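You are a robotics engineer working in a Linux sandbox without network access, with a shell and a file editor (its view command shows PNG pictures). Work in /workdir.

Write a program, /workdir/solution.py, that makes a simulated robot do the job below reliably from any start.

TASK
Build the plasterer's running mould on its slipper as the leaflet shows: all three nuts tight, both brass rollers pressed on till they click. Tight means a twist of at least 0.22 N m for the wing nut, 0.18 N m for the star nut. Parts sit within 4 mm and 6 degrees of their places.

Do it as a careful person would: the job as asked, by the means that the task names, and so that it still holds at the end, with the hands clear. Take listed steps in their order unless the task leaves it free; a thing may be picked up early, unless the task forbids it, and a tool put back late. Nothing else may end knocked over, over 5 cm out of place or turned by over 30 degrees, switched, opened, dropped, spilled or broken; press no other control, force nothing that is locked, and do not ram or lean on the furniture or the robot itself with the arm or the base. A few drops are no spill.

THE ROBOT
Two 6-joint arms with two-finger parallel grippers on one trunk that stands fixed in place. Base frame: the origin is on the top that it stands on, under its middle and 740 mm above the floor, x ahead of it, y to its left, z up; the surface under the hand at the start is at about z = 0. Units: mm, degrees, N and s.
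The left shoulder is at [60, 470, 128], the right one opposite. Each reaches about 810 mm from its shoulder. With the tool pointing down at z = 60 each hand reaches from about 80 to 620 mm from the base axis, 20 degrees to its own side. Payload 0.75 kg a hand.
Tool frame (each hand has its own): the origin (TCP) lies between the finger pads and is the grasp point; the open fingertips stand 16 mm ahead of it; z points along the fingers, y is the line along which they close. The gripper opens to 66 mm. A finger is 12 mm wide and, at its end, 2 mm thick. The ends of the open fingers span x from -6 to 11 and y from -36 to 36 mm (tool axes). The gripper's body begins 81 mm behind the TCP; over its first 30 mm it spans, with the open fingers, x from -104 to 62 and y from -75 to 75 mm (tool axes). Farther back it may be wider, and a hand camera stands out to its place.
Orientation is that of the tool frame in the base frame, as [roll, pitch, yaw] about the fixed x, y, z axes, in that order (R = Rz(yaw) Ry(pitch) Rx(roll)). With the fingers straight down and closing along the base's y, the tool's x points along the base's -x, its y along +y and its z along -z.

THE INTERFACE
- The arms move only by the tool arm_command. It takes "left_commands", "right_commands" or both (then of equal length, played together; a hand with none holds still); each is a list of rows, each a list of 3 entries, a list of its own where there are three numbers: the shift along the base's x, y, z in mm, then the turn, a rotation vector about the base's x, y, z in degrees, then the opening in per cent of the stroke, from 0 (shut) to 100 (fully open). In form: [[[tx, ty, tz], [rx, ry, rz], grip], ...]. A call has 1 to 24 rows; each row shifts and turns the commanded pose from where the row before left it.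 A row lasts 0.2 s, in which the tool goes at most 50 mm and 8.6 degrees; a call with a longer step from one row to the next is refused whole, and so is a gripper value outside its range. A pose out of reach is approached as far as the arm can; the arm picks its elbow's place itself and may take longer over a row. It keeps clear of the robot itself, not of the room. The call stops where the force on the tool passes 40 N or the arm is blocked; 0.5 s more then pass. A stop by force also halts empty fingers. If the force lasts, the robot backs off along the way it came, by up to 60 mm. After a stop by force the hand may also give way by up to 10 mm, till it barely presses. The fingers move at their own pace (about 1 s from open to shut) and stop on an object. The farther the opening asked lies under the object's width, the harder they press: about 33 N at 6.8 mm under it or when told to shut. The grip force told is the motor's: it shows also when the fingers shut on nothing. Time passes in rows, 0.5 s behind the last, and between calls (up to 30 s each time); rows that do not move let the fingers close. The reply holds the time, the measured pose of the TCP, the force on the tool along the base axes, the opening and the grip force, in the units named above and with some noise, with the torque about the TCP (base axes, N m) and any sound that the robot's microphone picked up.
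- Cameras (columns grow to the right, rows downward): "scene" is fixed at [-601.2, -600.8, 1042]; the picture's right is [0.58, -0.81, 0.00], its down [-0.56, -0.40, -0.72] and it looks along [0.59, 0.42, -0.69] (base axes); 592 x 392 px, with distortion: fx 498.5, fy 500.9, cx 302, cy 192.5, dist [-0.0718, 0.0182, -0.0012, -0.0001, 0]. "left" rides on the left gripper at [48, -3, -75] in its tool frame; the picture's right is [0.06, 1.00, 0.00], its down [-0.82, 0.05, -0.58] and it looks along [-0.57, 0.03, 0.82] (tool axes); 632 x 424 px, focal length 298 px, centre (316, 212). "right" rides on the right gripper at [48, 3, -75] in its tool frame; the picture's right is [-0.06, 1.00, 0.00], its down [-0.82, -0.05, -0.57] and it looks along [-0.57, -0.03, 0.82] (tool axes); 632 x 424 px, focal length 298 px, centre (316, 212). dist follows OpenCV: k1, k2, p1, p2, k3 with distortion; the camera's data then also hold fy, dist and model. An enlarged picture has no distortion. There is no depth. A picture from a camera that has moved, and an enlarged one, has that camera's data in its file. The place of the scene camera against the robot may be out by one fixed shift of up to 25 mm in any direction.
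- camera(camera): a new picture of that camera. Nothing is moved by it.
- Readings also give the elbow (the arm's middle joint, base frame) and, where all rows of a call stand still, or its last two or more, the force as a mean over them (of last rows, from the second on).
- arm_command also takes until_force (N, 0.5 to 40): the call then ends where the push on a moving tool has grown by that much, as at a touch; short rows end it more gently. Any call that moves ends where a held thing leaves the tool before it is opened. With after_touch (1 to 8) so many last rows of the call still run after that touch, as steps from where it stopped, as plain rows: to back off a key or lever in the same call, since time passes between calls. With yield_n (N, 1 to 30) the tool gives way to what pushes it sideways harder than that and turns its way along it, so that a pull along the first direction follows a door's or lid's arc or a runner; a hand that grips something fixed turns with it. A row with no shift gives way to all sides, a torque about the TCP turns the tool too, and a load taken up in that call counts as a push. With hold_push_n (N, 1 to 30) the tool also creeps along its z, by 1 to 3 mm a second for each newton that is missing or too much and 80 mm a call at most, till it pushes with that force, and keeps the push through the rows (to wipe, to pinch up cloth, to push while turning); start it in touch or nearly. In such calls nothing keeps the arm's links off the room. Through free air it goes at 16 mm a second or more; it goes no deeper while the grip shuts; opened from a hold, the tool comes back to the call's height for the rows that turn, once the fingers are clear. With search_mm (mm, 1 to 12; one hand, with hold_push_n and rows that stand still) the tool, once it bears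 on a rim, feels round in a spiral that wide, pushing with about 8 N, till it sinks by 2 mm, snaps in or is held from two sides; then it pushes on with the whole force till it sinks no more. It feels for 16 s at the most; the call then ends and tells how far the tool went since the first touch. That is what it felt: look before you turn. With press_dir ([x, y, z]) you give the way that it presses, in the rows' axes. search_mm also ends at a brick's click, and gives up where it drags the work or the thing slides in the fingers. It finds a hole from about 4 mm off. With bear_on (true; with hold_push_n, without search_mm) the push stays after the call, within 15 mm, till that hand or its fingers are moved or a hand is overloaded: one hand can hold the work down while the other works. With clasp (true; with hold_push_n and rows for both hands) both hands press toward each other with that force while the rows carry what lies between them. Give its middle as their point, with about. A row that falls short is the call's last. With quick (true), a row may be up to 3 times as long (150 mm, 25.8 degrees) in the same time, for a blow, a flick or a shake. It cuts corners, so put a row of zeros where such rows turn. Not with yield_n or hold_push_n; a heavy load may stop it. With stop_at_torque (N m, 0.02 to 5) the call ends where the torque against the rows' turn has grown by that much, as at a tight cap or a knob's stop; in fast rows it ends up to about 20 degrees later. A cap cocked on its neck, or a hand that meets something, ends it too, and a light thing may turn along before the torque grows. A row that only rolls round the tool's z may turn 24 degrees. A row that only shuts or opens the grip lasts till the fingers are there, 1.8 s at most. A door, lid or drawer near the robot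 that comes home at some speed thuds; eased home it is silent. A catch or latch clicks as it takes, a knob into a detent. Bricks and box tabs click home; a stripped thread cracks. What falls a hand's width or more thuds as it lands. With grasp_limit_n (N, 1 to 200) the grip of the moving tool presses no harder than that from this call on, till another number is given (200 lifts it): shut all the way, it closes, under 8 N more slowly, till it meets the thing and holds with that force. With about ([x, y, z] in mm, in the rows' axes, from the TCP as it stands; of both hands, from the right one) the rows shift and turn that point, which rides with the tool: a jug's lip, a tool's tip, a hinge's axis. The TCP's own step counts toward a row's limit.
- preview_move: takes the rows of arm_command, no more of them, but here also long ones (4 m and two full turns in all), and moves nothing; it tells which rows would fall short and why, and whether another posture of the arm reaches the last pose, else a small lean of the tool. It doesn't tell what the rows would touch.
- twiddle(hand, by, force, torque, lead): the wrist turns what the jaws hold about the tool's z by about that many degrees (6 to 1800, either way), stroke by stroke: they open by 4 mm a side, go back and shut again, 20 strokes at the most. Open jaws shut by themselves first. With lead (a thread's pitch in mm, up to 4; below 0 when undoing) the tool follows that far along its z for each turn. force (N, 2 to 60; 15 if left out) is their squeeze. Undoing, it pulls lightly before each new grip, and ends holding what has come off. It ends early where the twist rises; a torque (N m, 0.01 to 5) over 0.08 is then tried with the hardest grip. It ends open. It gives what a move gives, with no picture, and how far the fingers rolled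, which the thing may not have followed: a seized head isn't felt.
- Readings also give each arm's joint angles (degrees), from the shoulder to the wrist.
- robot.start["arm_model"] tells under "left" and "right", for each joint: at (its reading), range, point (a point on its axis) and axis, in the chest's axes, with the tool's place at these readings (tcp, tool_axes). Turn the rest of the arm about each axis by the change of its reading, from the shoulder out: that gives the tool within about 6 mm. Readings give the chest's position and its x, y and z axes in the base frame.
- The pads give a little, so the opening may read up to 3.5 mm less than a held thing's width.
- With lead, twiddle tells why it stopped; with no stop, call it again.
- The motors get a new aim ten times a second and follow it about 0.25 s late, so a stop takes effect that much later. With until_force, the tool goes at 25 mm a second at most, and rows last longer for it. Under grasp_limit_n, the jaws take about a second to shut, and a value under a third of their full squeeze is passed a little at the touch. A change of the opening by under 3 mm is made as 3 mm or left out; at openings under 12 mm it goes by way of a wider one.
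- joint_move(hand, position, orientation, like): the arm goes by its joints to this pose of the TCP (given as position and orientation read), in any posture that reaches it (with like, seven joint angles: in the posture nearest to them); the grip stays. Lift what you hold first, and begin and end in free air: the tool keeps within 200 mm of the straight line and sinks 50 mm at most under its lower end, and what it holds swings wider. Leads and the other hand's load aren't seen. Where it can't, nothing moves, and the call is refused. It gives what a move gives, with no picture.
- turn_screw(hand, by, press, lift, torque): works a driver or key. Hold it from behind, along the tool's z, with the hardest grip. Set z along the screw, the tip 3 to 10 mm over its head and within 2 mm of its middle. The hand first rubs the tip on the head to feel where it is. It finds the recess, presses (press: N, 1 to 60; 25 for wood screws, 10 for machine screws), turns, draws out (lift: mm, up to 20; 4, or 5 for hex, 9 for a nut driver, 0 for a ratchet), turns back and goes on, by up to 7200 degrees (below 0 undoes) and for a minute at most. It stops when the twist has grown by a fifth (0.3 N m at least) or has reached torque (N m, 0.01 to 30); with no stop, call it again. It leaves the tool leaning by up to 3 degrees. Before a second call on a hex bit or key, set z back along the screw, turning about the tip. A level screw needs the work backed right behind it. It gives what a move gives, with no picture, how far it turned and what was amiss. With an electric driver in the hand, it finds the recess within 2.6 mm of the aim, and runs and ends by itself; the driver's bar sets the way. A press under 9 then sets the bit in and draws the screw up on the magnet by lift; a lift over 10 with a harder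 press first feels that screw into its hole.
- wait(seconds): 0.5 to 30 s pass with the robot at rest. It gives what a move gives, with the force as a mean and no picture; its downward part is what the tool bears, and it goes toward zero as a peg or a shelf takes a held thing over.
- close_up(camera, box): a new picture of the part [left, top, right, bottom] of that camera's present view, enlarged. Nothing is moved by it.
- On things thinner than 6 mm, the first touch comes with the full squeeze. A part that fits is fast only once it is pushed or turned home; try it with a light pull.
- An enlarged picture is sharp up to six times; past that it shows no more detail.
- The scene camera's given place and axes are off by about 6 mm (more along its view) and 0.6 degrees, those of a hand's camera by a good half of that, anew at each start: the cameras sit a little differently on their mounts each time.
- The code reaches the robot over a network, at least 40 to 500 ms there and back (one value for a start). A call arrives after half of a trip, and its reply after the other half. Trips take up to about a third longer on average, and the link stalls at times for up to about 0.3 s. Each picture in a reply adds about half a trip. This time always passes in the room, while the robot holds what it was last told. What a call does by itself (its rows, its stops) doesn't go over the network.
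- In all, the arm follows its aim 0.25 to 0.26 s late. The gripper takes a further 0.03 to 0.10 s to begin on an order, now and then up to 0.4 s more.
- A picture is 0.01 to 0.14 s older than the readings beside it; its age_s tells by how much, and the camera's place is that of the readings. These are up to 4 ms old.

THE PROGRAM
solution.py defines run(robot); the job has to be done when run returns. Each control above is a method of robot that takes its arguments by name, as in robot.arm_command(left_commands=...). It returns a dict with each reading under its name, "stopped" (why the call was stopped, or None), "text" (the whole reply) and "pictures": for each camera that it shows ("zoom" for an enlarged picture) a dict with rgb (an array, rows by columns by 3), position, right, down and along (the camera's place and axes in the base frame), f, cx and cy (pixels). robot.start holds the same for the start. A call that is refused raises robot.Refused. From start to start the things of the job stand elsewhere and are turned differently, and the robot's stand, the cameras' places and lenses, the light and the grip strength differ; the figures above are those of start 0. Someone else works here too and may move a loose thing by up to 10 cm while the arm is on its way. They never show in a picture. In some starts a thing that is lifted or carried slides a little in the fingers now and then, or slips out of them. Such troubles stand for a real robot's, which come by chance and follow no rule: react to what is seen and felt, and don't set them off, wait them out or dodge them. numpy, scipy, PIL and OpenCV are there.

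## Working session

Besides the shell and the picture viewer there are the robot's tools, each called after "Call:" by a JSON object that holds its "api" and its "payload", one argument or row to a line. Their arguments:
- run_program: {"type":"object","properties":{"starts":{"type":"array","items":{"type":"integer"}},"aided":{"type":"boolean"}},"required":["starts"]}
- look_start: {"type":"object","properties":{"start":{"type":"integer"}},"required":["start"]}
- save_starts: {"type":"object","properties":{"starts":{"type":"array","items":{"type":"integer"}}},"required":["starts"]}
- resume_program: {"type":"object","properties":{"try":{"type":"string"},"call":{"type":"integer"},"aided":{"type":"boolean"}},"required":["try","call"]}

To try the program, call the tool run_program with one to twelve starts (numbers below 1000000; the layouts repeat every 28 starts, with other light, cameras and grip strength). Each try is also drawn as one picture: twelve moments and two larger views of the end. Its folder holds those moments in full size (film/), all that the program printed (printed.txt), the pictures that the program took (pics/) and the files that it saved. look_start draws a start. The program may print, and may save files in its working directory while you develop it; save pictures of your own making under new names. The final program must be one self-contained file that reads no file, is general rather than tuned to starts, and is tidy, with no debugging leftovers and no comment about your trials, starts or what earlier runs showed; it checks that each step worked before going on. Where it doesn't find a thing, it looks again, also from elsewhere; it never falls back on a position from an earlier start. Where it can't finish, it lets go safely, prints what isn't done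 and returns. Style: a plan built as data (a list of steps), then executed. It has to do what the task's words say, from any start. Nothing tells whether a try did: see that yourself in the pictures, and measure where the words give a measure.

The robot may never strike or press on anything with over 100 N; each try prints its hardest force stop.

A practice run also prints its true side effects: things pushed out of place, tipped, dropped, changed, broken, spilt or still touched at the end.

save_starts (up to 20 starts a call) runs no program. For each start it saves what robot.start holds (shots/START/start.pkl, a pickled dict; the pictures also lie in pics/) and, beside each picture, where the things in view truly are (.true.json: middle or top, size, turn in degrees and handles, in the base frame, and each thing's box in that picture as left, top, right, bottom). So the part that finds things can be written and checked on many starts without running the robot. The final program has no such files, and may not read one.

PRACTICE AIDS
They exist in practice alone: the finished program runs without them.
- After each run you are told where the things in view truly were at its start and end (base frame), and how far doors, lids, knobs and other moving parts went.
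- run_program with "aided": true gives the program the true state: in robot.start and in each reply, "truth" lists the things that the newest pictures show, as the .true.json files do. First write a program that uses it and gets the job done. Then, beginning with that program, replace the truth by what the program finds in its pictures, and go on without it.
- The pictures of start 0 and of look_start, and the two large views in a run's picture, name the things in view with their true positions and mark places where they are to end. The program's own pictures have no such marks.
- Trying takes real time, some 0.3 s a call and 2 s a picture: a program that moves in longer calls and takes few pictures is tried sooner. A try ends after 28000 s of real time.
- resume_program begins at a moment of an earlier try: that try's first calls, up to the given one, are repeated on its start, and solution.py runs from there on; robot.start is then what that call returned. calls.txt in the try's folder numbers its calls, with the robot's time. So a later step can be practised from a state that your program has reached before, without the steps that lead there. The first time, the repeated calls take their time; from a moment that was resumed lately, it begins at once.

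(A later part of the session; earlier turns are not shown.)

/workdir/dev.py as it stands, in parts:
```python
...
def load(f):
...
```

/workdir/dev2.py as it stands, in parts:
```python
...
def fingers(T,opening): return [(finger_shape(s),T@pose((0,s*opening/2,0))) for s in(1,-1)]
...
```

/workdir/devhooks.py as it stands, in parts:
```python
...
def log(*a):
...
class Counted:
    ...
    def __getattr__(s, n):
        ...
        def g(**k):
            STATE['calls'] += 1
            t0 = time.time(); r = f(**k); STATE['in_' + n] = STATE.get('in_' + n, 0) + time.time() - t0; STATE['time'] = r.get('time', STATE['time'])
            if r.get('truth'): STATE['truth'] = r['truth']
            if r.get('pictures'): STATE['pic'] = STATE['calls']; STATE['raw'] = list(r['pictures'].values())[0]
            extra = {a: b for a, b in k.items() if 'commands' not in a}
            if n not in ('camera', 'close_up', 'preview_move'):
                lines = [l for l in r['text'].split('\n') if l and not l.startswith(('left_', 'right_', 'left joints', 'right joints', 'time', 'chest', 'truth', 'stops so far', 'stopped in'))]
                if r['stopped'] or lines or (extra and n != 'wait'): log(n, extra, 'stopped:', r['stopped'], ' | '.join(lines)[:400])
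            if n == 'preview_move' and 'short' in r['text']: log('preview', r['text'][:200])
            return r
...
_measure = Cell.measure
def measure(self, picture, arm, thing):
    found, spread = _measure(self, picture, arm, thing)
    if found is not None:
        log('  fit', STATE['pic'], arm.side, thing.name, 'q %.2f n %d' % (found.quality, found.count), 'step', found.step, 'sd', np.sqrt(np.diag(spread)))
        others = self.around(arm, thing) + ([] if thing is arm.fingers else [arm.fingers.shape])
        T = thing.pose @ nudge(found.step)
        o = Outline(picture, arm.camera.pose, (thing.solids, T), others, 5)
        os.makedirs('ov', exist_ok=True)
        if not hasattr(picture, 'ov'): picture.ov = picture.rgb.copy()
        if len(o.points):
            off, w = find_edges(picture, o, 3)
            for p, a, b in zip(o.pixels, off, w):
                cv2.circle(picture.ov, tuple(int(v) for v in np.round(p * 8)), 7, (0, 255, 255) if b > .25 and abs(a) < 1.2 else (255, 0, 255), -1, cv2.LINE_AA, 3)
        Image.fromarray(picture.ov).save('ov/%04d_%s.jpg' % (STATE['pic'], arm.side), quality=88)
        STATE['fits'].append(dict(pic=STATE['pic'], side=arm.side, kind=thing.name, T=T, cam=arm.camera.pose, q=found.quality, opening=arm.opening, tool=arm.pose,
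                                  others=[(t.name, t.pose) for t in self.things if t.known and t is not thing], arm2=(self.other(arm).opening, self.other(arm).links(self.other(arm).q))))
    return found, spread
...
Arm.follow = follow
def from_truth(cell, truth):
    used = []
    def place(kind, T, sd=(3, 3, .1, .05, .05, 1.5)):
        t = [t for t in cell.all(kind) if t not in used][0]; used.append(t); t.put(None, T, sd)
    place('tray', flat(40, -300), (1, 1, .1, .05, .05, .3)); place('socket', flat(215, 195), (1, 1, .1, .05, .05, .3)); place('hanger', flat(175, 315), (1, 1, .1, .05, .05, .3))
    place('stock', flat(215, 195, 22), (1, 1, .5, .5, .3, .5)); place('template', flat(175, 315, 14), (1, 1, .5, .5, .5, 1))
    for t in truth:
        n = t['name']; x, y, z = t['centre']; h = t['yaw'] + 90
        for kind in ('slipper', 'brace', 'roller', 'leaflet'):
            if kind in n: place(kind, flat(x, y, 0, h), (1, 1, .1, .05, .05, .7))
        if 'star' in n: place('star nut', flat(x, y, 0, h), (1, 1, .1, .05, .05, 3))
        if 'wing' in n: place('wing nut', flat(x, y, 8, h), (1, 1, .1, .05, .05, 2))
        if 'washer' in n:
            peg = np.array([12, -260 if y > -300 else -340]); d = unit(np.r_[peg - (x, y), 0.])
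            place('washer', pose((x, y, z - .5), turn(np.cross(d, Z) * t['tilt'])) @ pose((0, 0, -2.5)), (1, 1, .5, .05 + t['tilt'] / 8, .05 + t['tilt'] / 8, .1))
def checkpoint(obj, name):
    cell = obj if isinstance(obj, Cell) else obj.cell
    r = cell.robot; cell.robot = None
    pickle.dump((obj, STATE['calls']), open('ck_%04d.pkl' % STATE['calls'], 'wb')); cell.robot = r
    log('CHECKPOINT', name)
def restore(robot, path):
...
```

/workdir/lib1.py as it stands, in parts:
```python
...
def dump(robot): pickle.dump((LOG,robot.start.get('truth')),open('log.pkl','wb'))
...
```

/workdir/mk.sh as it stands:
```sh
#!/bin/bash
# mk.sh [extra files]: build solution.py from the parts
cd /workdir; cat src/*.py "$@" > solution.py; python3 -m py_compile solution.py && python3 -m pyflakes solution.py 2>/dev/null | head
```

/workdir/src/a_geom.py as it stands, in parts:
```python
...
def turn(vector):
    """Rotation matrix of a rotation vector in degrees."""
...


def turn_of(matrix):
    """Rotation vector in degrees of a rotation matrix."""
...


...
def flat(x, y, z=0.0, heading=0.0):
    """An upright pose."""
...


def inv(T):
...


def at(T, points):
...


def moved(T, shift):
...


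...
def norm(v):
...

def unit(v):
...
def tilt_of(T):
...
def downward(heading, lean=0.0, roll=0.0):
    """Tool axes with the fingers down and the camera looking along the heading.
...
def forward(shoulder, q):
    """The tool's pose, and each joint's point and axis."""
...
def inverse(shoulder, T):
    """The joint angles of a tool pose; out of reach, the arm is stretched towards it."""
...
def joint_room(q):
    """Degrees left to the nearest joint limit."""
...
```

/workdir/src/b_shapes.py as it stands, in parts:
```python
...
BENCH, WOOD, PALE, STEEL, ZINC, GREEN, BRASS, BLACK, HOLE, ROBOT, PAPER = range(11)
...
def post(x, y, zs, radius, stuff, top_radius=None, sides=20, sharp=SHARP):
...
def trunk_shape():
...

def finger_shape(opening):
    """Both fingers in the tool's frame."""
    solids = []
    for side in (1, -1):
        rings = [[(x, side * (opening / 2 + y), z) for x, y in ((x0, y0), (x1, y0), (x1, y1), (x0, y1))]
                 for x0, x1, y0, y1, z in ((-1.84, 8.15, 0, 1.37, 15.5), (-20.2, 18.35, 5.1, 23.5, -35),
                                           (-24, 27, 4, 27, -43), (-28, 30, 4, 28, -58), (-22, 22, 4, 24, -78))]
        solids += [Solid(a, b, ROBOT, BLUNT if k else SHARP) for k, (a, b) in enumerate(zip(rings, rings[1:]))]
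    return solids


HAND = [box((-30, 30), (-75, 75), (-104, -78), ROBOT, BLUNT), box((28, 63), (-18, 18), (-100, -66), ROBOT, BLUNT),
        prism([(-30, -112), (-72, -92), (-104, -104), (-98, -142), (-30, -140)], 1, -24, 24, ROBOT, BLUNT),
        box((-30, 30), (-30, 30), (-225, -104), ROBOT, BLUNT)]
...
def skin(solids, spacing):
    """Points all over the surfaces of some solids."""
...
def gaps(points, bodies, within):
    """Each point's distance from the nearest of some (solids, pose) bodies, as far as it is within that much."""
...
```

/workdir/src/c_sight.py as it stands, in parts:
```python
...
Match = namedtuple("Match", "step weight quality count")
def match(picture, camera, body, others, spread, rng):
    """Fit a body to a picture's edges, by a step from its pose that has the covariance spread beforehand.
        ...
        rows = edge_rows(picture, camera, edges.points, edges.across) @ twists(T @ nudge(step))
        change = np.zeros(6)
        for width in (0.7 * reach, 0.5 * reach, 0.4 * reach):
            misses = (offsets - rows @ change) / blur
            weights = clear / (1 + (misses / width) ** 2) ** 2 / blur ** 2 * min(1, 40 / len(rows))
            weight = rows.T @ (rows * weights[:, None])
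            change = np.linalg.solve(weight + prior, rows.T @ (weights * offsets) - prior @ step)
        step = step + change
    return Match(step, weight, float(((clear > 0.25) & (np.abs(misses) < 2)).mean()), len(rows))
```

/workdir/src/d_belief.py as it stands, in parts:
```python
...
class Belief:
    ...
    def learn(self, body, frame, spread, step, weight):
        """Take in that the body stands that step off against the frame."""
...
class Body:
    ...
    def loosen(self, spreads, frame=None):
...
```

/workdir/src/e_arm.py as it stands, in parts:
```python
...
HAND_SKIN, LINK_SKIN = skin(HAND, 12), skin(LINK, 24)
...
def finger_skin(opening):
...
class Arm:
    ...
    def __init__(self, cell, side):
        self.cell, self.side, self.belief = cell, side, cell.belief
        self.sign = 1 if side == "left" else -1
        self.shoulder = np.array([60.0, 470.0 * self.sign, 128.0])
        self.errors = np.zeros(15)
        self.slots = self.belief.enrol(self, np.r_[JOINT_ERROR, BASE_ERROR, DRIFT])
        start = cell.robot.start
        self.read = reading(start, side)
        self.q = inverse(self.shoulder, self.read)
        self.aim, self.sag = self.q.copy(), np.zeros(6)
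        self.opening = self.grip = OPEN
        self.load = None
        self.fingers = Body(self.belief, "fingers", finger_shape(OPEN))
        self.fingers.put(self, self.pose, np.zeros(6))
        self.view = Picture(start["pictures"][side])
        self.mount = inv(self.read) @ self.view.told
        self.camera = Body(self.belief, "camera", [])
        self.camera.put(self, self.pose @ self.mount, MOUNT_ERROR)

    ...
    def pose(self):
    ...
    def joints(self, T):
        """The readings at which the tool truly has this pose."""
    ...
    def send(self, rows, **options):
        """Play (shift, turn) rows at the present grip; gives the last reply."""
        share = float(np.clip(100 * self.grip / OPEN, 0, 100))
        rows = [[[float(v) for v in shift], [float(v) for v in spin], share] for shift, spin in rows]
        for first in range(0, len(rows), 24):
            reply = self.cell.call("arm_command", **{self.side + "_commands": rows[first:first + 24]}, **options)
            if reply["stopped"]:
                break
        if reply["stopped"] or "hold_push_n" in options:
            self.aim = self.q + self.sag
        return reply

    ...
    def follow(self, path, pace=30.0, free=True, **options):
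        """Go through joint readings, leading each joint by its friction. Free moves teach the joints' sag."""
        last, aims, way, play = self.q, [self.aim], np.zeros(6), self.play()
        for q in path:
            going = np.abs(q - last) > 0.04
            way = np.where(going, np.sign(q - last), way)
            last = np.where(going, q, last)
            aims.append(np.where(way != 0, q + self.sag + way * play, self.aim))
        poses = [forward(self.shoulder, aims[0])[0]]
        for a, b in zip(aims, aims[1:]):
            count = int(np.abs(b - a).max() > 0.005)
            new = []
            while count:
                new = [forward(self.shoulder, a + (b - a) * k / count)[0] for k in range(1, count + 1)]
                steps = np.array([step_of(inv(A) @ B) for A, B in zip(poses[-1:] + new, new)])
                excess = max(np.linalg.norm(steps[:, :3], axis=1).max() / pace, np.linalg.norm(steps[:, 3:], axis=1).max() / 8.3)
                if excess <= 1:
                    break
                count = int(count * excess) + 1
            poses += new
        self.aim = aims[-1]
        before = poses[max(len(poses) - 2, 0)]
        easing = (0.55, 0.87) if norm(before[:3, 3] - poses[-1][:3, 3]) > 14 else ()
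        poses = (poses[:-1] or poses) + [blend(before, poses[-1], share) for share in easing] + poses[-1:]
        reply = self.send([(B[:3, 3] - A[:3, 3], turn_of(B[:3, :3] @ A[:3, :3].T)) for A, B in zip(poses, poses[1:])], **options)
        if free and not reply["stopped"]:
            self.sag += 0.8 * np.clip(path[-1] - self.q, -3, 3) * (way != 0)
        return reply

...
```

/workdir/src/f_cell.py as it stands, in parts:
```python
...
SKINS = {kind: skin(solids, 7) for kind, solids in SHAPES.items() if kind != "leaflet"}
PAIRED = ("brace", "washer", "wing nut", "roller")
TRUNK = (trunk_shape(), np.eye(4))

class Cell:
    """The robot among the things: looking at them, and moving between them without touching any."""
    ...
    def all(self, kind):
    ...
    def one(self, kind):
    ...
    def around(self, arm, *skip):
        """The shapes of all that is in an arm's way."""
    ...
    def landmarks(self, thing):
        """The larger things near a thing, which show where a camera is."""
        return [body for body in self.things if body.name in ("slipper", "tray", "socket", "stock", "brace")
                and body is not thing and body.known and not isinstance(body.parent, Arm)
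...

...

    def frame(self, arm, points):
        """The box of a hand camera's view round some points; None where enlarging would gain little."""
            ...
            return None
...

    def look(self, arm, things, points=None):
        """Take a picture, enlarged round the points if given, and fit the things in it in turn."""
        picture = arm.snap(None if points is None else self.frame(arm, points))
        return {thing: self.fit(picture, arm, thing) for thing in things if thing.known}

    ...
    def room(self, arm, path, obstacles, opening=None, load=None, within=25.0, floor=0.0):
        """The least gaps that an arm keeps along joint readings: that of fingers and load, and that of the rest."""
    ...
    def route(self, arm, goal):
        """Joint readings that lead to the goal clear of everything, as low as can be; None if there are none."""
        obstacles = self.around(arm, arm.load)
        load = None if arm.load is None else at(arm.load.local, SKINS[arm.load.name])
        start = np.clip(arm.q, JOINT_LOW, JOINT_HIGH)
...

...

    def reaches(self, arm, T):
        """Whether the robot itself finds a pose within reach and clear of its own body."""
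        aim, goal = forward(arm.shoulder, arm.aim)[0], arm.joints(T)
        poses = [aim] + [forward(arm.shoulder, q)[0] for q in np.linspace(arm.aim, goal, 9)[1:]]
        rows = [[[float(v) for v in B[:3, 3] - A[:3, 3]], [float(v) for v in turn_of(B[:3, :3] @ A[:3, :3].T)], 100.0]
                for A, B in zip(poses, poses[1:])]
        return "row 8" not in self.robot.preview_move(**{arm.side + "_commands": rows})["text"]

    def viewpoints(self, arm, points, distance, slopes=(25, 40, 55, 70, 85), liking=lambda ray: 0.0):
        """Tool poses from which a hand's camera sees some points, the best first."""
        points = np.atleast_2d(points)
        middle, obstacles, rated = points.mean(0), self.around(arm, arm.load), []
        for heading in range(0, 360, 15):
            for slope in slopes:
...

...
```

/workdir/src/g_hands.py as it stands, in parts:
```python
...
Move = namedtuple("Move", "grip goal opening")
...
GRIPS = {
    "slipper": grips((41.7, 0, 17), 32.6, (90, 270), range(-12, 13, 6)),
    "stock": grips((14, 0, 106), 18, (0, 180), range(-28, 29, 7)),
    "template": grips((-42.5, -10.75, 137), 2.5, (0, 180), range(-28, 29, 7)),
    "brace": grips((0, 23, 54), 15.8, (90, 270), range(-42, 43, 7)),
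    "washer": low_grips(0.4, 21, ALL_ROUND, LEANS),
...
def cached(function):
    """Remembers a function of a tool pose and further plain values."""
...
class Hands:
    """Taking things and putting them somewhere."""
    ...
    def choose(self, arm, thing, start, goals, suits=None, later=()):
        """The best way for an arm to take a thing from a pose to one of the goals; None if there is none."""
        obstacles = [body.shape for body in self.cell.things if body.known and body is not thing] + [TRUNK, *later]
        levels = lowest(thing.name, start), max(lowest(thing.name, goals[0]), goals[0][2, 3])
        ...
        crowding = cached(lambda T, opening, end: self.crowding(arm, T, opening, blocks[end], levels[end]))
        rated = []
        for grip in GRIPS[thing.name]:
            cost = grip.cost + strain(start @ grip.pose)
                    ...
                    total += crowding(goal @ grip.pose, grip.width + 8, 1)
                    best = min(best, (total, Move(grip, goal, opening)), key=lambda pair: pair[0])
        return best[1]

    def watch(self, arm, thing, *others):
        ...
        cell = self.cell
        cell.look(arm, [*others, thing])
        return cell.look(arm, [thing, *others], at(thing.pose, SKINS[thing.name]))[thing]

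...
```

View /workdir/v/a.png

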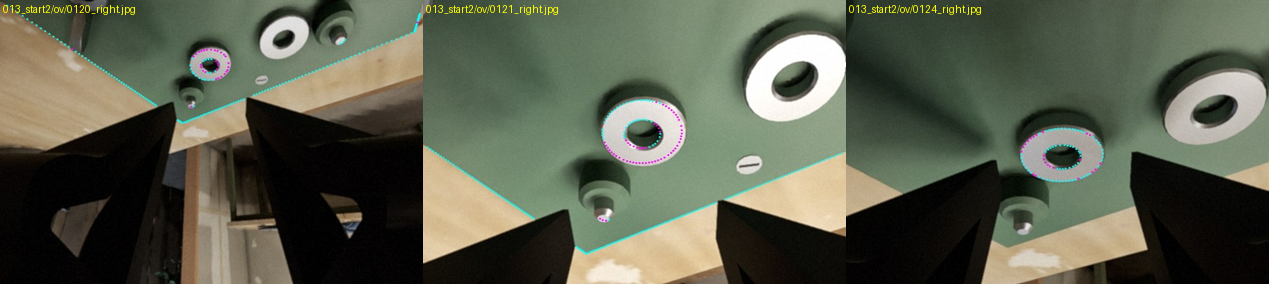

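```bash
cd /workdir && cat > exp3.py <<'E'
def run(robot):
    robot=Counted(robot);t0=time.time()
    c=restore(robot,'/workdir/runs/012_start2/ck_0116.pkl');L,R=c.arms;H=Hands(c)
    rng=np.random.default_rng(1);out=[]
    def pv(arm,poses):
        poses=[forward(arm.shoulder,arm.aim)[0]]+poses
        rows=[[[float(v) for v in B[:3,3]-A[:3,3]],[float(v) for v in turn_of(B[:3,:3]@A[:3,:3].T)],100.0] for A,B in zip(poses,poses[1:])]
        return robot.r.preview_move(**{arm.side+'_commands':rows})
    bad=forward(R.shoulder,np.array([70.2,-18.8,160.9,44.7,39.7,-114.9]))[0]
    r=pv(R,[bad]);log({k:v for k,v in r.items() if k!='pictures'})
    log(pv(R,[bad,moved(bad,Z*30)])['text']);log(pv(R,[moved(bad,Z*30)])['text']);log(pv(R,[moved(bad,Z*30),bad,moved(bad,Z*10),moved(bad,Z*20)])['text'])
    while len(out)<1500 and time.time()-t0<400:
        arm=(L,R)[len(out)%2]
        T=pose((rng.uniform(-50,260),arm.sign*rng.uniform(150,420),rng.uniform(12,120)),downward(rng.uniform(0,360),rng.uniform(-56,56)))
        q=inverse(arm.shoulder,T)
        if joint_room(q)<0 or q[2]<125 or at(T,HAND_SKIN)[:,2].min()<5: continue
        poses=[forward(arm.shoulder,x)[0] for x in np.linspace(arm.aim,q,9)[1:]]
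        out.append((arm.side,q,pv(arm,poses)['text']))
    pickle.dump(out,open('prev.pkl','wb'));print(len(out),time.time()-t0)
E
./mk.sh devhooks.py exp3.py
```

```text
(no output)
```

Call:
{"api": "resume_program", "payload": {
  "try": "012_start2",
  "call": 116
}}

```text
start 2: the program ran to its end; ended at 227 s after 1502 calls; force stops 0; side effects: none; picture: runs/014_start2/film.png
truly, at the start (base frame, mm): mould slipper middle [212.0, -24.0, 27.0], turned -74.0 degrees; mould stock middle [215.0, 195.0, 83.0], turned -90.0 degrees; zinc template middle [161.0, 314.0, 89.0], turned -90.0 degrees; mould brace middle [177.0, -349.0, 48.0], turned -92.0 degrees; thick washer middle [23.0, -282.0, 11.0], turned -101.0 degrees; mould brace middle [256.0, -340.0, 48.0], turned -117.0 degrees; thick washer middle [16.0, -320.0, 11.0], turned -88.0 degrees; wing nut middle [81.0, -267.0, 20.0], turned -61.0 degrees; guide roller middle [136.0, 157.0, 9.0], turned -88.0 degrees; wing nut middle [67.0, -329.0, 20.0], turned -98.0 degrees; guide roller middle [-2.0, 285.0, 9.0], turned -76.0 degrees; star nut middle [-5.0, 228.0, 15.0], turned -63.0 degrees; masking tape roll middle [510.0, 450.0, 18.0], turned -90.0 degrees; leaflet middle [485.0, -46.0, 133.0], turned -86.0 degrees
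truly, at the end (base frame, mm): mould slipper middle [208.0, -8.0, 27.0], turned -90.0 degrees; mould stock middle [208.0, -8.0, 83.0], turned -89.0 degrees; zinc template middle [161.0, 314.0, 89.0], turned -90.0 degrees; mould brace middle [250.0, -73.0, 70.0], turned -90.0 degrees; thick washer middle [23.0, -282.0, 11.0], turned -101.0 degrees; mould brace middle [256.0, -340.0, 48.0], turned -117.0 degrees; thick washer middle [16.0, -320.0, 11.0], turned -88.0 degrees; wing nut middle [81.0, -267.0, 20.0], turned -61.0 degrees; guide roller middle [136.0, 157.0, 9.0], turned -88.0 degrees; wing nut middle [67.0, -329.0, 20.0], turned -98.0 degrees; guide roller middle [-2.0, 285.0, 9.0], turned -76.0 degrees; star nut middle [-5.0, 228.0, 15.0], turned -63.0 degrees; leaflet middle [485.0, -46.0, 133.0], turned -86.0 degrees; masking tape roll middle [510.0, 450.0, 18.0], turned -90.0 degrees
1498 400.1726059913635
```

```bash
cd /workdir && cut -c1-700 runs/014_start2/log.txt; python3 - <<'E'
import pickle,re,collections
o=pickle.load(open('runs/014_start2/prev.pkl','rb'))
C=collections.Counter(re.sub(r'[-\d.]+','N',t)[:260] for _,_,t in o)
for k,v in C.most_common(6): print(v,k)
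E
```

```text
[116 0s] {'stopped': None, 'text': "right hand would fall short: row 1 (row 1: the arm would meet the robot's body; short by 20.0 mm and 3.0 degrees; no clear posture reaches the last pose from here; it does with the tool turned by [-11.0, 7.0, 7.0] degrees about the base axes)", 'right hand would fall short': "row 1 (row 1: the arm would meet the robot's body; short by 20.0 mm and 3.0 degrees; no clear posture reaches the last pose from here; it does with the tool turned by [-11.0, 7.0, 7.0] degrees about the base axes)"}
[116 0s] right hand would fall short: row 1 (row 1: the arm would meet the robot's body; short by 20.0 mm and 3.0 degrees; another posture of the arm reaches the last pose)
[116 0s] every row is in reach
[116 0s] right hand would fall short: row 2, 3 (row 2: the arm would meet the robot's body; short by 15.0 mm and 0.0 degrees; another posture of the arm reaches the last pose)
1151 every row is in reach
85 right hand would fall short: row N (row N: the arm would meet the robot's body; short by N mm and N degrees; no clear posture reaches the last pose from here)
60 left hand would fall short: row N (row N: the arm would meet the robot's body; short by N mm and N degrees; no clear posture reaches the last pose from here; it does with the tool turned by [N, N, N] degrees about the base axes)
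56 left hand would fall short: row N (row N: the arm would meet the robot's body; short by N mm and N degrees; no clear posture reaches the last pose from here)
49 right hand would fall short: row N (row N: the arm would meet the robot's body; short by N mm and N degrees; no clear posture reaches the last pose from here; it does with the tool turned by [N, N, N] degrees about the base axes)
39 left hand would fall short: row N, N (row N: the arm would meet the robot's body; short by N mm and N degrees; no clear posture reaches the last pose from here)
```

```bash
cd /workdir && cat > t2.py <<'E'
exec(open('off.py').read())
import re
o=pickle.load(open('runs/014_start2/prev.pkl','rb'))
rows=[]
for side,q,t in o:
    sg=1 if side=='left' else -1;sh=np.array([60,470*sg,128.])
    T,pts,ax=forward(sh,q)
    m=re.search(r'short: row ([\d, ]+)',t);bad=bool(m) and '8' in m[1]
    def own(P):
        P=at(T,P);d=np.linalg.norm(P[:,:2]-sh[:2],axis=1)
        a,b=pts[1],pts[2];u=unit(b-a);s=np.clip((P-a)@u,0,305);up=np.linalg.norm(P-a-s[:,None]*u,axis=1)
        return np.hypot(d,np.maximum(P[:,2]-128,0)).min(),up.min(),gaps(P,[(trunk_shape()[:2],np.eye(4))],80).min()
    f=own(finger_skin(66));h=own(HAND_SKIN)
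    rows.append((bad,*f,*h,q[2],q[4],q[0]*-sg,bool(m) and not bad))
R=np.array(rows,float);b=R[:,0]>0
print(b.sum(),R[:,-1].sum())
from PIL import ImageDraw
im=Image.new('RGB',(1200,600),'white');d=ImageDraw.Draw(im)
for r in R:
    for k,(x,y) in enumerate(((r[4]*2,r[5]*2),(r[1]*2,r[4]*2))):
        if x<600 and y<600:d.ellipse((k*600+x-2,y-2,k*600+x+2,y+2),fill='red' if r[0] else 'green')
for v in range(0,300,20): d.text((v*2,0),str(v),fill='black');d.text((0,v*2),str(v),fill='black');d.text((600+v*2,0),str(v),fill='black')
im.save('v/a.png');pickle.dump(R,open('self.pkl','wb'))
E
python3 t2.py
```

```text
347 0.0
```

View /workdir/v/a.png

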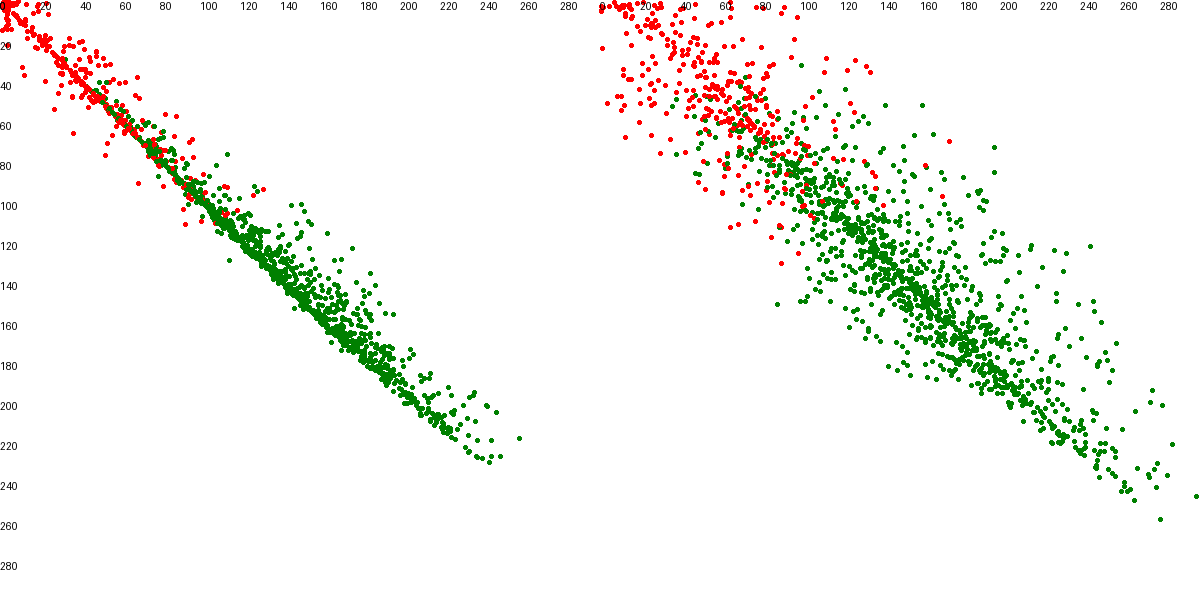

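```bash
cd /workdir && cat > t2.py <<'E'
exec(open('off.py').read())
import re
from scipy.optimize import minimize
o=pickle.load(open('runs/014_start2/prev.pkl','rb'));R=pickle.load(open('self.pkl','rb'))
sel=[i for i in range(len(o)) if 25<R[i,4]<135 or (R[i,1]<120 and R[i,4]>=135)]
bad=R[sel,0]>0
parts=[finger_skin(66)[::3]]+[skin([s],16) for s in HAND]
D=[]
for i in sel:
    side,q,t=o[i];sg=1 if side=='left' else -1;sh=np.array([60,470*sg,128.]);T,pts,ax=forward(sh,q)
    S=inv(flat(60,470*sg,0,q[0]));U=inv(pose(sh,turn(Z*q[0])@turn(Y*q[1])))
    D.append((at(S@T,np.vstack(parts)),at(U@T,np.vstack(parts)),at(pose(-sh*(1,1,0))@T,np.vstack(parts))))
A,B,C=(np.array([d[k] for d in D],np.float32) for k in range(3));ids=np.concatenate([[k]*len(p) for k,p in enumerate(parts)])
def boxd(P,lo,hi):
    d=np.maximum(np.array(lo,np.float32)-P,P-np.array(hi,np.float32));return np.sqrt((np.maximum(d,0)**2).sum(-1))+np.minimum(d.max(-1),0)
r=np.hypot(C[...,0],C[...,1])
def cyl(rad,h): a,b=r-rad,C[...,2]-h;return np.hypot(np.maximum(a,0),np.maximum(b,0))+np.minimum(np.maximum(a,b),0)
def feats(p):
    return np.stack([boxd(A,(-50,-p[1],70),(p[0],p[1],p[2])),boxd(B,(-20,-p[4],0),(p[3],p[4],300)),cyl(p[5],p[6]),cyl(p[7],p[8])])
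def f(p): return (feats(p)-np.r_[p[9:11],p[11],p[12],p[13]][ids].astype(np.float32)).min((0,2))
def loss(p): 
    m=f(p)*np.where(bad,-1,1);return np.logaddexp(0,-m/1.5).clip(0,4).sum()+.002*((p-p0)**2).sum()
p0=np.array([30,55,150,15,45,65,75,100,15,5,5,5,5,5.])
p=p0.copy();best=loss(p)
for s in (12,8,5,3,2,1.5):
  for rep in range(2):
    for k in range(len(p)):
        for d in (s,-s):
            x=p.copy();x[k]+=d;l=loss(x)
            if l<best: p,best=x,l;break
  print(s,round(best,1),p,((f(p)>0)==bad).sum(),len(bad))
m=f(p);print(np.sort(m[bad])[-12:],np.sort(m[~bad])[:12])
F=feats(p)-np.r_[p[9:14]][ids]
import collections
print(collections.Counter((int(F[:,i].min(1).argmin()),int(ids[F[:,i].min(0).argmin()])) for i in np.flatnonzero(np.abs(m)<10)))
E
time python3 t2.py
```

```text
12 146.1 [ 30.  31. 150.  27.  33.  89.  75. 112.  27.   5.   5.  17.   5.   5.] 55 793
8 141.5 [ 30.  23. 134.  27.  33.  89.  75. 112.  27.   5.   5.  17.   5.   5.] 51 793
5 128.3 [ 40.  28. 134.  27.  33.  89.  75. 107.  37.   5.   5.  12.   5.   5.] 47 793
3 124.7 [ 37.  28. 131.  27.  30.  92.  75. 107.  37.   5.   5.  12.   5.   5.] 46 793
2 124.1 [ 37.  30. 133.  29.  32.  92.  75. 107.  37.   5.   3.  12.   5.   5.] 45 793
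1.5 121.9 [ 38.5  27.  133.   27.5  33.5  90.5  75.  105.5  38.5   5.    3.   12.    5.    5. ] 42 793
[ 2.52  2.65  2.71  4.06  4.53  4.61  4.97  5.64  9.14  9.28 11.02 13.6 ] [-10.56 -10.51 -10.16  -9.92  -8.7   -5.34  -5.34  -4.09  -3.61  -2.76  -2.57  -2.35]
Counter({(2, 0): 88, (3, 0): 35, (2, 2): 15, (0, 0): 12, (2, 3): 12, (2, 1): 10, (0, 2): 8, (0, 3): 8, (1, 1): 7, (1, 3): 5, (0, 1): 2, (1, 0): 2, (3, 3): 1})
real	0m45.059s
user	0m42.585s
sys	0m2.414s
```

```bash
cd /workdir && python3 - <<'E'
p='src/b_shapes.py'; s=open(p).read()
s=s.replace('''def finger_shape(opening):''','''def keep_out_shape():
    """What the robot keeps its hands off round their shoulders."""
    return [post(60, y, zs, radius, ROBOT, sides=16) for y in (470, -470)
            for zs, radius in (((0, 40), 106), ((40, 76), 92), ((76, 140), 48))]


def finger_shape(opening):''')
open(p,'w').write(s)

p='src/c_sight.py'; s=open(p).read()
s=s.replace("""    return Match(step, weight, float(((clear > 0.25) & (np.abs(misses) < 2)).mean()), len(rows))""",
"""    telling = np.where(edges.stuff[:, 0] == edges.stuff[:, 1], 0.3, 1.0)
    return Match(step, weight, float(np.average((clear > 0.25) & (np.abs(misses) < 2), weights=telling)), telling.sum())""")
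open(p,'w').write(s)

p='src/f_cell.py'; s=open(p).read()
s=s.replace("TRUNK = (trunk_shape(), np.eye(4))","TRUNK, KEEP_OUT = (trunk_shape(), np.eye(4)), (keep_out_shape(), np.eye(4))")
a=s.index("    def measure(self");b=s.index("    def frame(self")
s=s[:a]+'''    def measure(self, picture, arm, thing, slack=np.zeros(6)):
        others = self.around(arm, thing) + ([] if thing is arm.fingers else [arm.fingers.shape])
        spread = self.belief.spread(thing, arm.camera) + np.diag(np.square(slack))
        return match(picture, arm.camera.pose, thing.shape, others, spread, self.rng), spread

    def fit(self, picture, arm, thing, slack=None):
        """Learn a thing's pose from a picture. True if it is seen, False if it is missed, None if it is out of sight.
        With a slack it is also looked for that much farther off."""
        found, spread = self.measure(picture, arm, thing)
        if found is None or found.count < 15:
            return None
        surprise = found.step @ np.linalg.solve(spread, found.step)
        good = found.quality >= 0.6 and surprise < min(6 + found.count / 8, 20)
        if slack is not None and (not good or found.quality < 0.8):
            wider, wide = self.measure(picture, arm, thing, np.array(slack, float))
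            if wider is not None and wider.count >= 15 and wider.quality >= max(0.6, found.quality + 0.12 * good):
                thing.loosen(slack)
                found, spread, good = wider, wide, True
        if good:
            self.belief.learn(thing, arm.camera, spread, found.step, found.weight)
        return good

'''+s[b:]
s=s.replace('''    def look(self, arm, things, points=None):''','''    def look(self, arm, things, points=None, slacks={}):''')
s=s.replace("self.fit(picture, arm, thing) for thing in things","self.fit(picture, arm, thing, slacks.get(thing)) for thing in things")
s=s.replace('''        obstacles = self.around(arm, arm.load)
        load = None''','''        obstacles = self.around(arm, arm.load) + [KEEP_OUT]
        load = None''')
s=s.replace("self.around(arm, arm.load), []","self.around(arm, arm.load) + [KEEP_OUT], []")
a=s.index("    def reaches(self");b=s.index("    def viewpoints(")
s=s[:a]+'''    def reaches(self, arm, T):
        """Whether the robot itself finds a pose clear of its own body, with a little to spare."""
        if norm(T[:2, 3] - arm.shoulder[:2]) > 290:
            return True
        inward = unit((arm.shoulder - T[:3, 3]) * (1, 1, 0)) * 4 - Z * 5
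        goal = arm.joints(moved(T, inward))
        goal[0] = arm.joints(T)[0]
        poses = [forward(arm.shoulder, q)[0] for q in np.linspace(arm.aim, goal, 5)]
        rows = [[[float(v) for v in B[:3, 3] - A[:3, 3]], [float(v) for v in turn_of(B[:3, :3] @ A[:3, :3].T)], 100.0]
                for A, B in zip(poses, poses[1:])]
        return "4" not in self.robot.preview_move(**{arm.side + "_commands": rows})["text"].split("(")[0]

'''+s[b:]
s=s.replace('("slipper", "tray", "socket", "stock", "brace")','("slipper", "tray", "stock", "brace")')
open(p,'w').write(s)

p='src/e_arm.py'; s=open(p).read()
s=s.replace('''        if reply["stopped"] or "hold_push_n" in options:
            self.aim''','''        self.short = "out of reach" in reply["text"]
        if reply["stopped"] or self.short or "hold_push_n" in options:
            self.aim''')
s=s.replace('''        if free and not reply["stopped"]:''','''        if free and not reply["stopped"] and not self.short:''')
s=s.replace("        self.load = None\n        self.fingers","        self.load, self.short = None, False\n        self.fingers")
open(p,'w').write(s)

p='src/g_hands.py'; s=open(p).read()
s=s.replace("+ [TRUNK, *later]","+ [TRUNK, KEEP_OUT, *later]")
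s=s.replace("""                    best = min(best, (total, Move(grip, goal, opening)), key=lambda pair: pair[0])
""","""                if total < best[0] and reaches(start @ grip.pose) and reaches(goal @ grip.pose):
                    best = (total, Move(grip, goal, opening))
""")
s=s.replace("        rated = []\n        for grip in GRIPS","        reaches = cached(lambda T: self.cell.reaches(arm, T))\n        rated = []\n        for grip in GRIPS")
s=s.replace('''        cell.look(arm, [*others, thing])
        return cell.look(arm, [thing, *others], at(thing.pose, SKINS[thing.name]))[thing]''','''        slacks = {thing: (3, 3, 0.3, 0.3, 0.3, 4) if thing.parent is not arm else (2, 2, 2, 5, 5, 5)}
        seen = cell.look(arm, [*others, thing], slacks=slacks)[thing]
        points = at(thing.pose, SKINS[thing.name])
        if cell.frame(arm, points) is not None:
            seen = cell.look(arm, [thing], points, slacks)[thing]
        return seen''')
open(p,'w').write(s)
p='devhooks.py'; s=open(p).read()
s=s.replace("def measure(self, picture, arm, thing):\n    found, spread = _measure(self, picture, arm, thing)","def measure(self, picture, arm, thing, *a):\n    found, spread = _measure(self, picture, arm, thing, *a)")
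s=s.replace("'q %.2f n %d' % (found.quality, found.count), 'step'","'q %.2f n %d' % (found.quality, found.count), 'step'")
s=s.replace("            if n == 'preview_move' and 'short' in r['text']: log('preview', r['text'][:200])","            if n == 'preview_move' and 'short' in r['text']: log('preview', r['text'][:60])")
open(p,'w').write(s)
E
cat >> off.py <<'E'
Cell.reaches=lambda s,a,T: True
def truth_cell(s):
    class Rb: start=pickle.load(open(f'/workdir/shots/{s}/start.pkl','rb'))
    c=Cell(Rb);d=json.load(open(f'/workdir/shots/{s}/pics/000_scene.true.json'))['things']
    src=open('/workdir/devhooks.py').read();exec(src[src.index('def from_truth'):src.index('def checkpoint')],globals());from_truth(c,d);return c
E
cat > t2.py <<'E'
exec(open('off.py').read())
import time
for s in range(14):
    c=truth_cell(s);H=Hands(c);L,R=c.arms;S=c.one('slipper');S.local=flat(208,-5);o=''
    for kind,A in (('washer',R),('wing nut',R),('roller',L),('star nut',L)):
      for t in c.all(kind):
        if not t.known: continue
        t0=time.time();m=H.choose(A,t,t.pose,[S.pose@flat(-15,70*A.sign,22,a) for a in range(0,360,30)])
        if m is None: o+=' %s NONE(%d,%d,t%d)'%(kind[:4],*t.pose[:2,3],tilt_of(t.pose))
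        else:
            T=t.pose@m.grip.pose;g=c.room(A,[A.joints(T)],[KEEP_OUT],m.opening,floor=-50)
            o+=' %s l%d/%d k%d'%(kind[:4],tilt_of(m.grip.pose),tilt_of(T),min(g))
        o+=' %.1fs'%(time.time()-t0) if time.time()-t0>2 else ''
    print(s,o)
E
time python3 t2.py
```

```text
0  wash NONE(14,-273,t31) wash l34/34 k5 wing l21/21 k14 wing NONE(77,-338,t0) roll l21/21 k25 roll l35/35 k25 star NONE(31,327,t0)
1  wash l35/35 k25 wash l28/28 k14 wing l21/21 k25 wing l14/14 k5 roll l27/27 k25 roll NONE(-36,197,t0) star NONE(67,316,t0)
2  wash l27/27 k7 wash NONE(16,-320,t0) wing l14/14 k25 wing NONE(67,-329,t0) roll NONE(136,157,t0) 4.2s roll l42/42 k25 star NONE(-5,228,t0)
3  wash l28/28 k22 wash NONE(26,-340,t32) wing l21/21 k25 wing NONE(65,-340,t0) roll NONE(173,240,t0) 6.0s roll NONE(120,224,t0) 4.0s star NONE(37,264,t0)
4  wash l27/27 k17 wash l21/27 k9 wing l21/21 k25 wing NONE(83,-328,t0) roll NONE(115,202,t0) 3.8s roll l21/21 k25 star NONE(167,393,t0)
5  wash l34/34 k18 wash NONE(14,-324,t30) wing NONE(80,-251,t0) wing NONE(61,-337,t0) roll l14/14 k25 roll NONE(99,267,t0) 3.7s star l27/27 k11
6  wash l34/34 k18 wash l34/34 k5 wing NONE(82,-248,t0) wing NONE(58,-325,t0) roll l42/42 k25 roll l21/21 k25 star NONE(68,345,t0)
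7  wash NONE(12,-279,t0) wash NONE(12,-340,t0) wing l21/21 k25 wing NONE(72,-341,t0) roll NONE(121,198,t0) 4.1s roll NONE(-13,189,t0) star NONE(41,281,t0)
8  wash l28/28 k9 wing l34/34 k10 wing NONE(75,-326,t0) roll NONE(-18,130,t0) roll NONE(142,264,t0) 6.1s star NONE(-37,208,t0)
9  wash l28/28 k25 wash l34/34 k5 wing l14/14 k25 wing NONE(65,-330,t0) roll l35/35 k25 roll NONE(127,255,t0) 5.5s star NONE(5,329,t0)
10  wash l35/35 k25 wash NONE(12,-318,t0) wing l21/21 k25 wing NONE(76,-333,t0) roll NONE(113,199,t0) 4.1s roll NONE(155,153,t0) 5.1s star NONE(113,250,t0)
11  wash l42/28 k25 wash l28/28 k7 wing l27/27 k25 wing NONE(64,-331,t0) roll l28/28 k25 roll NONE(87,237,t0) 2.9s star NONE(27,252,t0)
12  wash l21/21 k11 wash l34/34 k5 wing l21/21 k25 wing NONE(62,-334,t0) roll l14/14 k25 2.7s roll l35/35 k25 star NONE(51,312,t0)
13  wash l35/35 k25 wash NONE(8,-305,t0) wing l21/21 k25 wing NONE(66,-346,t0) roll l49/49 k25 roll l42/42 k25 star l14/14 k25
real	2m0.134s
user	1m58.347s
sys	0m1.293s
```

```bash
cd /workdir && wc p1.txt p2.txt; head -c 2500 p1.txt; echo; head -c 1500 p2.txt; cat probe1.py | head -30; python3 -c "
import pickle;s=pickle.load(open('shots/0/start.pkl','rb'));print([(j['range']) for j in s['arm_model']['left']['joints']] if 'joints' in s['arm_model']['left'] else s['arm_model']['left'])"
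```

```text
   3  253 1653 p1.txt
   3  215 1407 p2.txt
   6  468 3060 total
007_start2 [(483, 0.7), (519, 0.62), (736, 0.66), (741, 0.72), (675, 0.73), (517, 0.69), (586, 0.59), (728, 0.67), (645, 0.68), (606, 0.69), (438, 0.66), (670, 0.64), (688, 0.75), (563, 0.63), (457, 0.64), (1002, 0.61), (478, 0.72), (443, 0.69), (718, 0.66), (545, 0.68), (523, 0.68), (881, 0.65), (490, 0.7), (730, 0.72), (622, 0.69), (660, 0.71), (631, 0.61), (359, 0.74), (546, 0.68), (371, 0.68), (423, 0.78), (540, 0.71), (350, 0.54), (793, 0.67), (550, 0.72), (521, 0.69), (722, 0.62), (412, 0.71), (547, 0.66), (691, 0.67), (485, 0.7), (475, 0.59), (482, 0.86), (607, 0.6), (359, 0.71), (578, 0.76), (373, 0.55), (539, 0.66), (201, 0.68), (201, 0.67), (200, 0.65), (555, 0.51), (646, 0.36), (456, 0.51), (416, 0.63), (449, 0.5), (429, 0.52), (518, 0.51), (292, 0.43), (183, 0.84)]
004_start2 [(461, 0.59), (612, 0.5), (864, 0.62), (411, 0.64), (759, 0.47), (851, 0.61), (428, 0.52), (519, 0.52), (467, 0.61), (665, 0.57), (711, 0.59), (882, 0.62), (741, 0.48), (830, 0.65), (801, 0.67), (714, 0.63), (747, 0.64), (872, 0.58), (662, 0.69), (733, 0.6), (140, 0.89), (480, 0.56), (535, 0.5), (318, 0.66), (470, 0.66), (419, 0.59), (293, 0.69), (628, 0.71), (621, 0.72), (619, 0.71), (612, 0.72), (435, 0.64), (274, 0.72), (526, 0.72), (467, 0.58), (723, 0.55), (597, 0.71), (263, 0.96), (655, 0.55), (355, 0.55), (255, 0.68), (487, 0.73), (539, 0.73), (750, 0.69), (628, 0.72), (587, 0.7), (448, 0.54), (391, 0.62), (590, 0.73), (449, 0.55), (393, 0.62), (101, 0.73), (592, 0.74), (450, 0.53), (596, 0.73)]
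006_start0 [(924, 0.74), (982, 0.51), (673, 0.46), (668, 0.87), (739, 0.69), (350, 0.97), (644, 0.43), (799, 0.79), (637, 0.51), (312, 0.42)]

007_start5 [(471, 0.67), (376, 0.73), (504, 0.69), (351, 0.74), (293, 0.81), (685, 0.65), (683, 0.55), (630, 0.65), (312, 0.75), (593, 0.74), (579, 0.66), (400, 0.75), (563, 0.61), (462, 0.66), (524, 0.67), (542, 0.76), (516, 0.65), (478, 0.68), (637, 0.67), (449, 0.69), (534, 0.69), (601, 0.7), (300, 0.76), (289, 0.76), (560, 0.73), (509, 0.63), (684, 0.63), (382, 0.82), (607, 0.65), (568, 0.64), (372, 0.74), (504, 0.74), (598, 0.68), (266, 0.78), (623, 0.63), (673, 0.7), (687, 0.71), (352, 0.71), (350, 0.7), (556, 0.61), (473, 0.73), (442, 0.63), (658, 0.55), (702, 0.67), (326, 0.81), (309, 0.8), (383, 0.74), (391, 0.75)]
007_start9 [(665, 0.65), (364, 0.75), (422, 0.8), (475, 0.76), (361, 0.72), (433, 0.74), (603, 0.71), (631, 0.73), (534, 0.82), (757, 0.69), (709, 0.71), (377, 0.7), (612, 0.72), (422, 0.78), (362, 0.72), (563, 0.65), (468, 0.76), (466, 0.77), (878, 0.65), (815, 0.63), (935, 0.64), (558, 0.7), (385, 0.7), (705, 0.57), (630, 0.75), (510, 0.65), (690, 0.59), (788, 0.75), (456, 0.79), (599, 0.78), (604, 0.61), (613, 0.77), (439, 0.69), (894, 0.72), (562, 0.67), (780, 0.71), (583, 0.52), (557, 0.76), (632, 0.69), (842, 0.71), (491, 0.73), (859, 0.63), (811, 0.76), (678, 0.67), (735, 0.72), (620, 0.7), (784, 0.71), (386, 0.73)]
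006_start10 [(864, 0.87), (1017, 0.7), (724, 0.72), (1025, 0.66), (646, 0.57), (753, 0.83), (810, 0.46), (735, 0.59), (785, 0.62), (764, 0.65)]
def rd(r,side): return pose(r[side+'_position'],Rotation.from_euler('xyz',r[side+'_orientation'],degrees=True).as_matrix())
def run(robot):
    for side,sg in(('left',1),('right',-1)):
        T0=rd(robot.start,side);sh=np.array([60,sg*470,128.])
        def pv(p,R):
            return robot.preview_move(**{side+'_commands':[[list(np.array(p)-T0[:3,3]),list(turn_of(R@T0[:3,:3].T)),100]]})['text'][:230]
        for az in (75,76,77,78,90,105):
            p=sh+260*np.array([np.cos(np.radians(az)),-sg*np.sin(np.radians(az)),0]);p[2]=60
            print(side,az,pv(p,downward(-sg*az)))
        for az in (80,100,140):
            p=sh+260*np.array([np.cos(np.radians(az)),sg*np.sin(np.radians(az)),0]);p[2]=100
            print(side,-az,pv(p,downward(sg*az)))
        for r in (80,120,160,200):
            print(side,'r',r,pv([r*.94,sg*r*.342,60],downward(0)))
{'at': [0.18, -3.79, 0.0, 90.42, -0.12, 94.29, 0.07], 'range': [[-175.0, 175.0], [-104.0, 70.0], [0.0, 0.0], [2.0, 178.0], [-175.0, 175.0], [-105.0, 126.0], [-175.0, 175.0]], 'point': [[60.0, 470.0, -48.0], [60.0, 470.0, 0.0], [60.0, 470.0, 0.0], [99.6, 469.9, 303.3], [299.2, 469.3, 315.1], [399.1, 468.9, 321.0], [397.4, 469.2, 216.3]], 'axis': [[0.0, 0.0, -1.0], [0.0031, 1.0, 0.0], [0.0, 0.0, 0.0], [0.0031, 1.0, 0.0], [-0.9983, 0.0031, -0.0589], [0.003, 1.0, 0.0021], [0.016, -0.0022, 0.9999]], 'slides': [False, False, False, False, False, False, False], 'tcp': [395.9, 469.4, 121.3], 'tool_axes': [[-0.9999, 0.0009, 0.0152], [0.0009, 1.0, 0.0022], [-0.0152, 0.0022, -0.9999]]}
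```

```bash
cd /workdir && cat runs/008_start0/printed.txt | cut -c1-260 | head -14; python3 - <<'E'
import numpy as np
print(open('/workdir/runs/008_start0/calls.txt').read()[:100])
E
```

```text
left 75 every row is in reach
left 76 every row is in reach
left 77 every row is in reach
left 78 left hand would fall short: row 1 (row 1: the arm would meet the robot's body; short by 7.0 mm and 1.0 degrees; no clear posture reaches the last pose from here; it does with the tool turned by [-3.0, 15.0, 0.0] degrees about the 
left 90 left hand would fall short: row 1 (row 1: the arm would meet the robot's body; short by 71.0 mm and 14.0 degrees; no clear posture reaches the last pose from here; it does with the tool turned by [0.0, 30.0, -1.0] degrees about th
left 105 left hand would fall short: row 1 (row 1: the arm would meet the robot's body; short by 140.0 mm and 29.0 degrees; no clear posture reaches the last pose from here)
left -80 left hand would fall short: row 1 (row 1: the arm would meet the robot's body; short by 73.0 mm and 14.0 degrees; no clear posture reaches the last pose from here; it does with the tool turned by [5.0, 30.0, 1.0] degrees about the
left -100 left hand would fall short: row 1 (row 1: the arm would meet the robot's body; short by 156.0 mm and 32.0 degrees; no clear posture reaches the last pose from here)
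left -140 left hand would fall short: row 1 (row 1: the arm would meet the robot's body; short by 260.0 mm and 63.0 degrees; no clear posture reaches the last pose from here)
left r 80 left hand would fall short: row 1 (row 1: the arm would meet the robot's body; short by 125.0 mm and 0.0 degrees; no clear posture reaches the last pose from here; it does with the tool turned by [0.0, 30.0, 0.0] degrees about the
left r 120 left hand would fall short: row 1 (row 1: the arm would meet the robot's body; short by 73.0 mm and 0.0 degrees; no clear posture reaches the last pose from here; it does with the tool turned by [0.0, 15.0, 0.0] degrees about the 
left r 160 left hand would fall short: row 1 (row 1: the arm would meet the robot's body; short by 15.0 mm and 0.0 degrees; no clear posture reaches the last pose from here; it does with the tool turned by [-15.0, 0.0, 0.0] degrees about the
left r 200 every row is in reach
right 75 every row is in reach
1 0.1 s preview_move
2 0.1 s preview_move
3 0.2 s preview_move
4 0.2 s preview_move
5 0.3 s preview_
```

```bash
cd /workdir && cat > t2.py <<'E'
exec(open('off.py').read())
import re,collections
o=pickle.load(open('runs/014_start2/prev.pkl','rb'));R=pickle.load(open('self.pkl','rb'))
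sel=[i for i in range(len(o)) if 25<R[i,4]<135 or (R[i,1]<120 and R[i,4]>=135)]
bad=R[sel,0]>0
for opening in (25,66):
  parts=[finger_skin(opening)[::3]]+[skin([s],16) for s in HAND]
  D=[]
  for i in sel:
    side,q,t=o[i];sg=1 if side=='left' else -1;sh=np.array([60,470*sg,128.]);T,pts,ax=forward(sh,q)
    S=inv(flat(60,470*sg,0,q[0]));U=inv(pose(sh,turn(Z*q[0])@turn(Y*q[1])))
    D.append((at(S@T,np.vstack(parts)),at(U@T,np.vstack(parts)),at(pose(-sh*(1,1,0))@T,np.vstack(parts))))
  A,B,C=(np.array([d[k] for d in D],np.float32) for k in range(3));ids=np.concatenate([[k]*len(p) for k,p in enumerate(parts)])
  def boxd(P,lo,hi):
    d=np.maximum(np.array(lo,np.float32)-P,P-np.array(hi,np.float32));return np.sqrt((np.maximum(d,0)**2).sum(-1))+np.minimum(d.max(-1),0)
  r=np.hypot(C[...,0],C[...,1]);ang=np.arctan2(np.abs(C[...,1]),C[...,0])
  def cone(r0,r1,h,k):
    rr=r-k*(ang-1.57)*(ang>1.57);n=unit(np.array([h,r0-r1]));a=(rr-r0)*n[0]+C[...,2]*n[1];b=C[...,2]-h
    return np.maximum(np.maximum(a,b),np.where((a>0)&(b>0),np.hypot(np.maximum(rr-r1,0),b),-99))
  def feats(p):
    return np.stack([boxd(A,(-50,-p[1],70),(p[0],p[1],p[2])),boxd(B,(-20,-p[4],0),(p[3],p[4],300)),cone(p[5],p[6],p[7],p[8])])
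  def f(p): return (feats(p)-p[9:14][ids].astype(np.float32)).min((0,2))
  def loss(p): 
    m=f(p)*np.where(bad,-1,1);return np.logaddexp(0,-m/1.5).clip(0,4).sum()+.001*((p-p0)**2).sum()
  p0=np.array([30,35,140,22,33,115,65,79,20,10,10,10,10,10.])
  p=p0.copy();best=loss(p)
  for s in (12,8,5,3,2,1.5):
    for rep in range(2):
      for k in range(len(p)):
        for d in (s,-s):
            x=p.copy();x[k]+=d;l=loss(x)
            if l<best: p,best=x,l;break
  print(opening,round(best,1),p,((f(p)>0)==bad).sum(),len(bad))
  m=f(p);print(np.sort(m[bad])[-8:],np.sort(m[~bad])[:8])
  F=feats(p)-p[9:14][ids]
  print(collections.Counter((int(F[:,i].min(1).argmin()),int(ids[F[:,i].min(0).argmin()])) for i in np.flatnonzero(np.abs(m)<10)))
E
time python3 t2.py
```

```text
25 70.7 [ 39.  27. 133.  29.  30. 116. 103.  72.  15.  10.   3.   4.   6.  19.] 26 793
[2.09 2.83 3.14 3.19 3.56 4.67 4.76 5.38] [-13.67 -12.82  -8.    -4.42  -3.16  -3.06  -2.78  -1.32]
Counter({(2, 0): 113, (2, 3): 16, (2, 1): 13, (0, 0): 11, (2, 2): 9, (0, 3): 8, (1, 1): 7, (1, 3): 5, (0, 4): 4, (0, 2): 3, (0, 1): 2, (1, 0): 1})
66 113.0 [ 36.5   0.  128.   22.   24.  110.   85.   71.    7.5  10.   10.   16.5  11.5  19. ] 39 793
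[ 7.56  7.6   7.99  9.07  9.39  9.79 12.73 14.56] [-14.32 -11.06  -8.29  -6.8   -5.06  -5.04  -4.3   -2.45]
Counter({(2, 0): 112, (2, 2): 15, (2, 3): 14, (2, 1): 10, (0, 0): 9, (0, 3): 9, (1, 1): 7, (1, 3): 6, (0, 2): 5, (1, 0): 4, (0, 1): 1, (0, 4): 1, (1, 4): 1})
real	1m20.855s
user	1m18.038s
sys	0m2.715s
```

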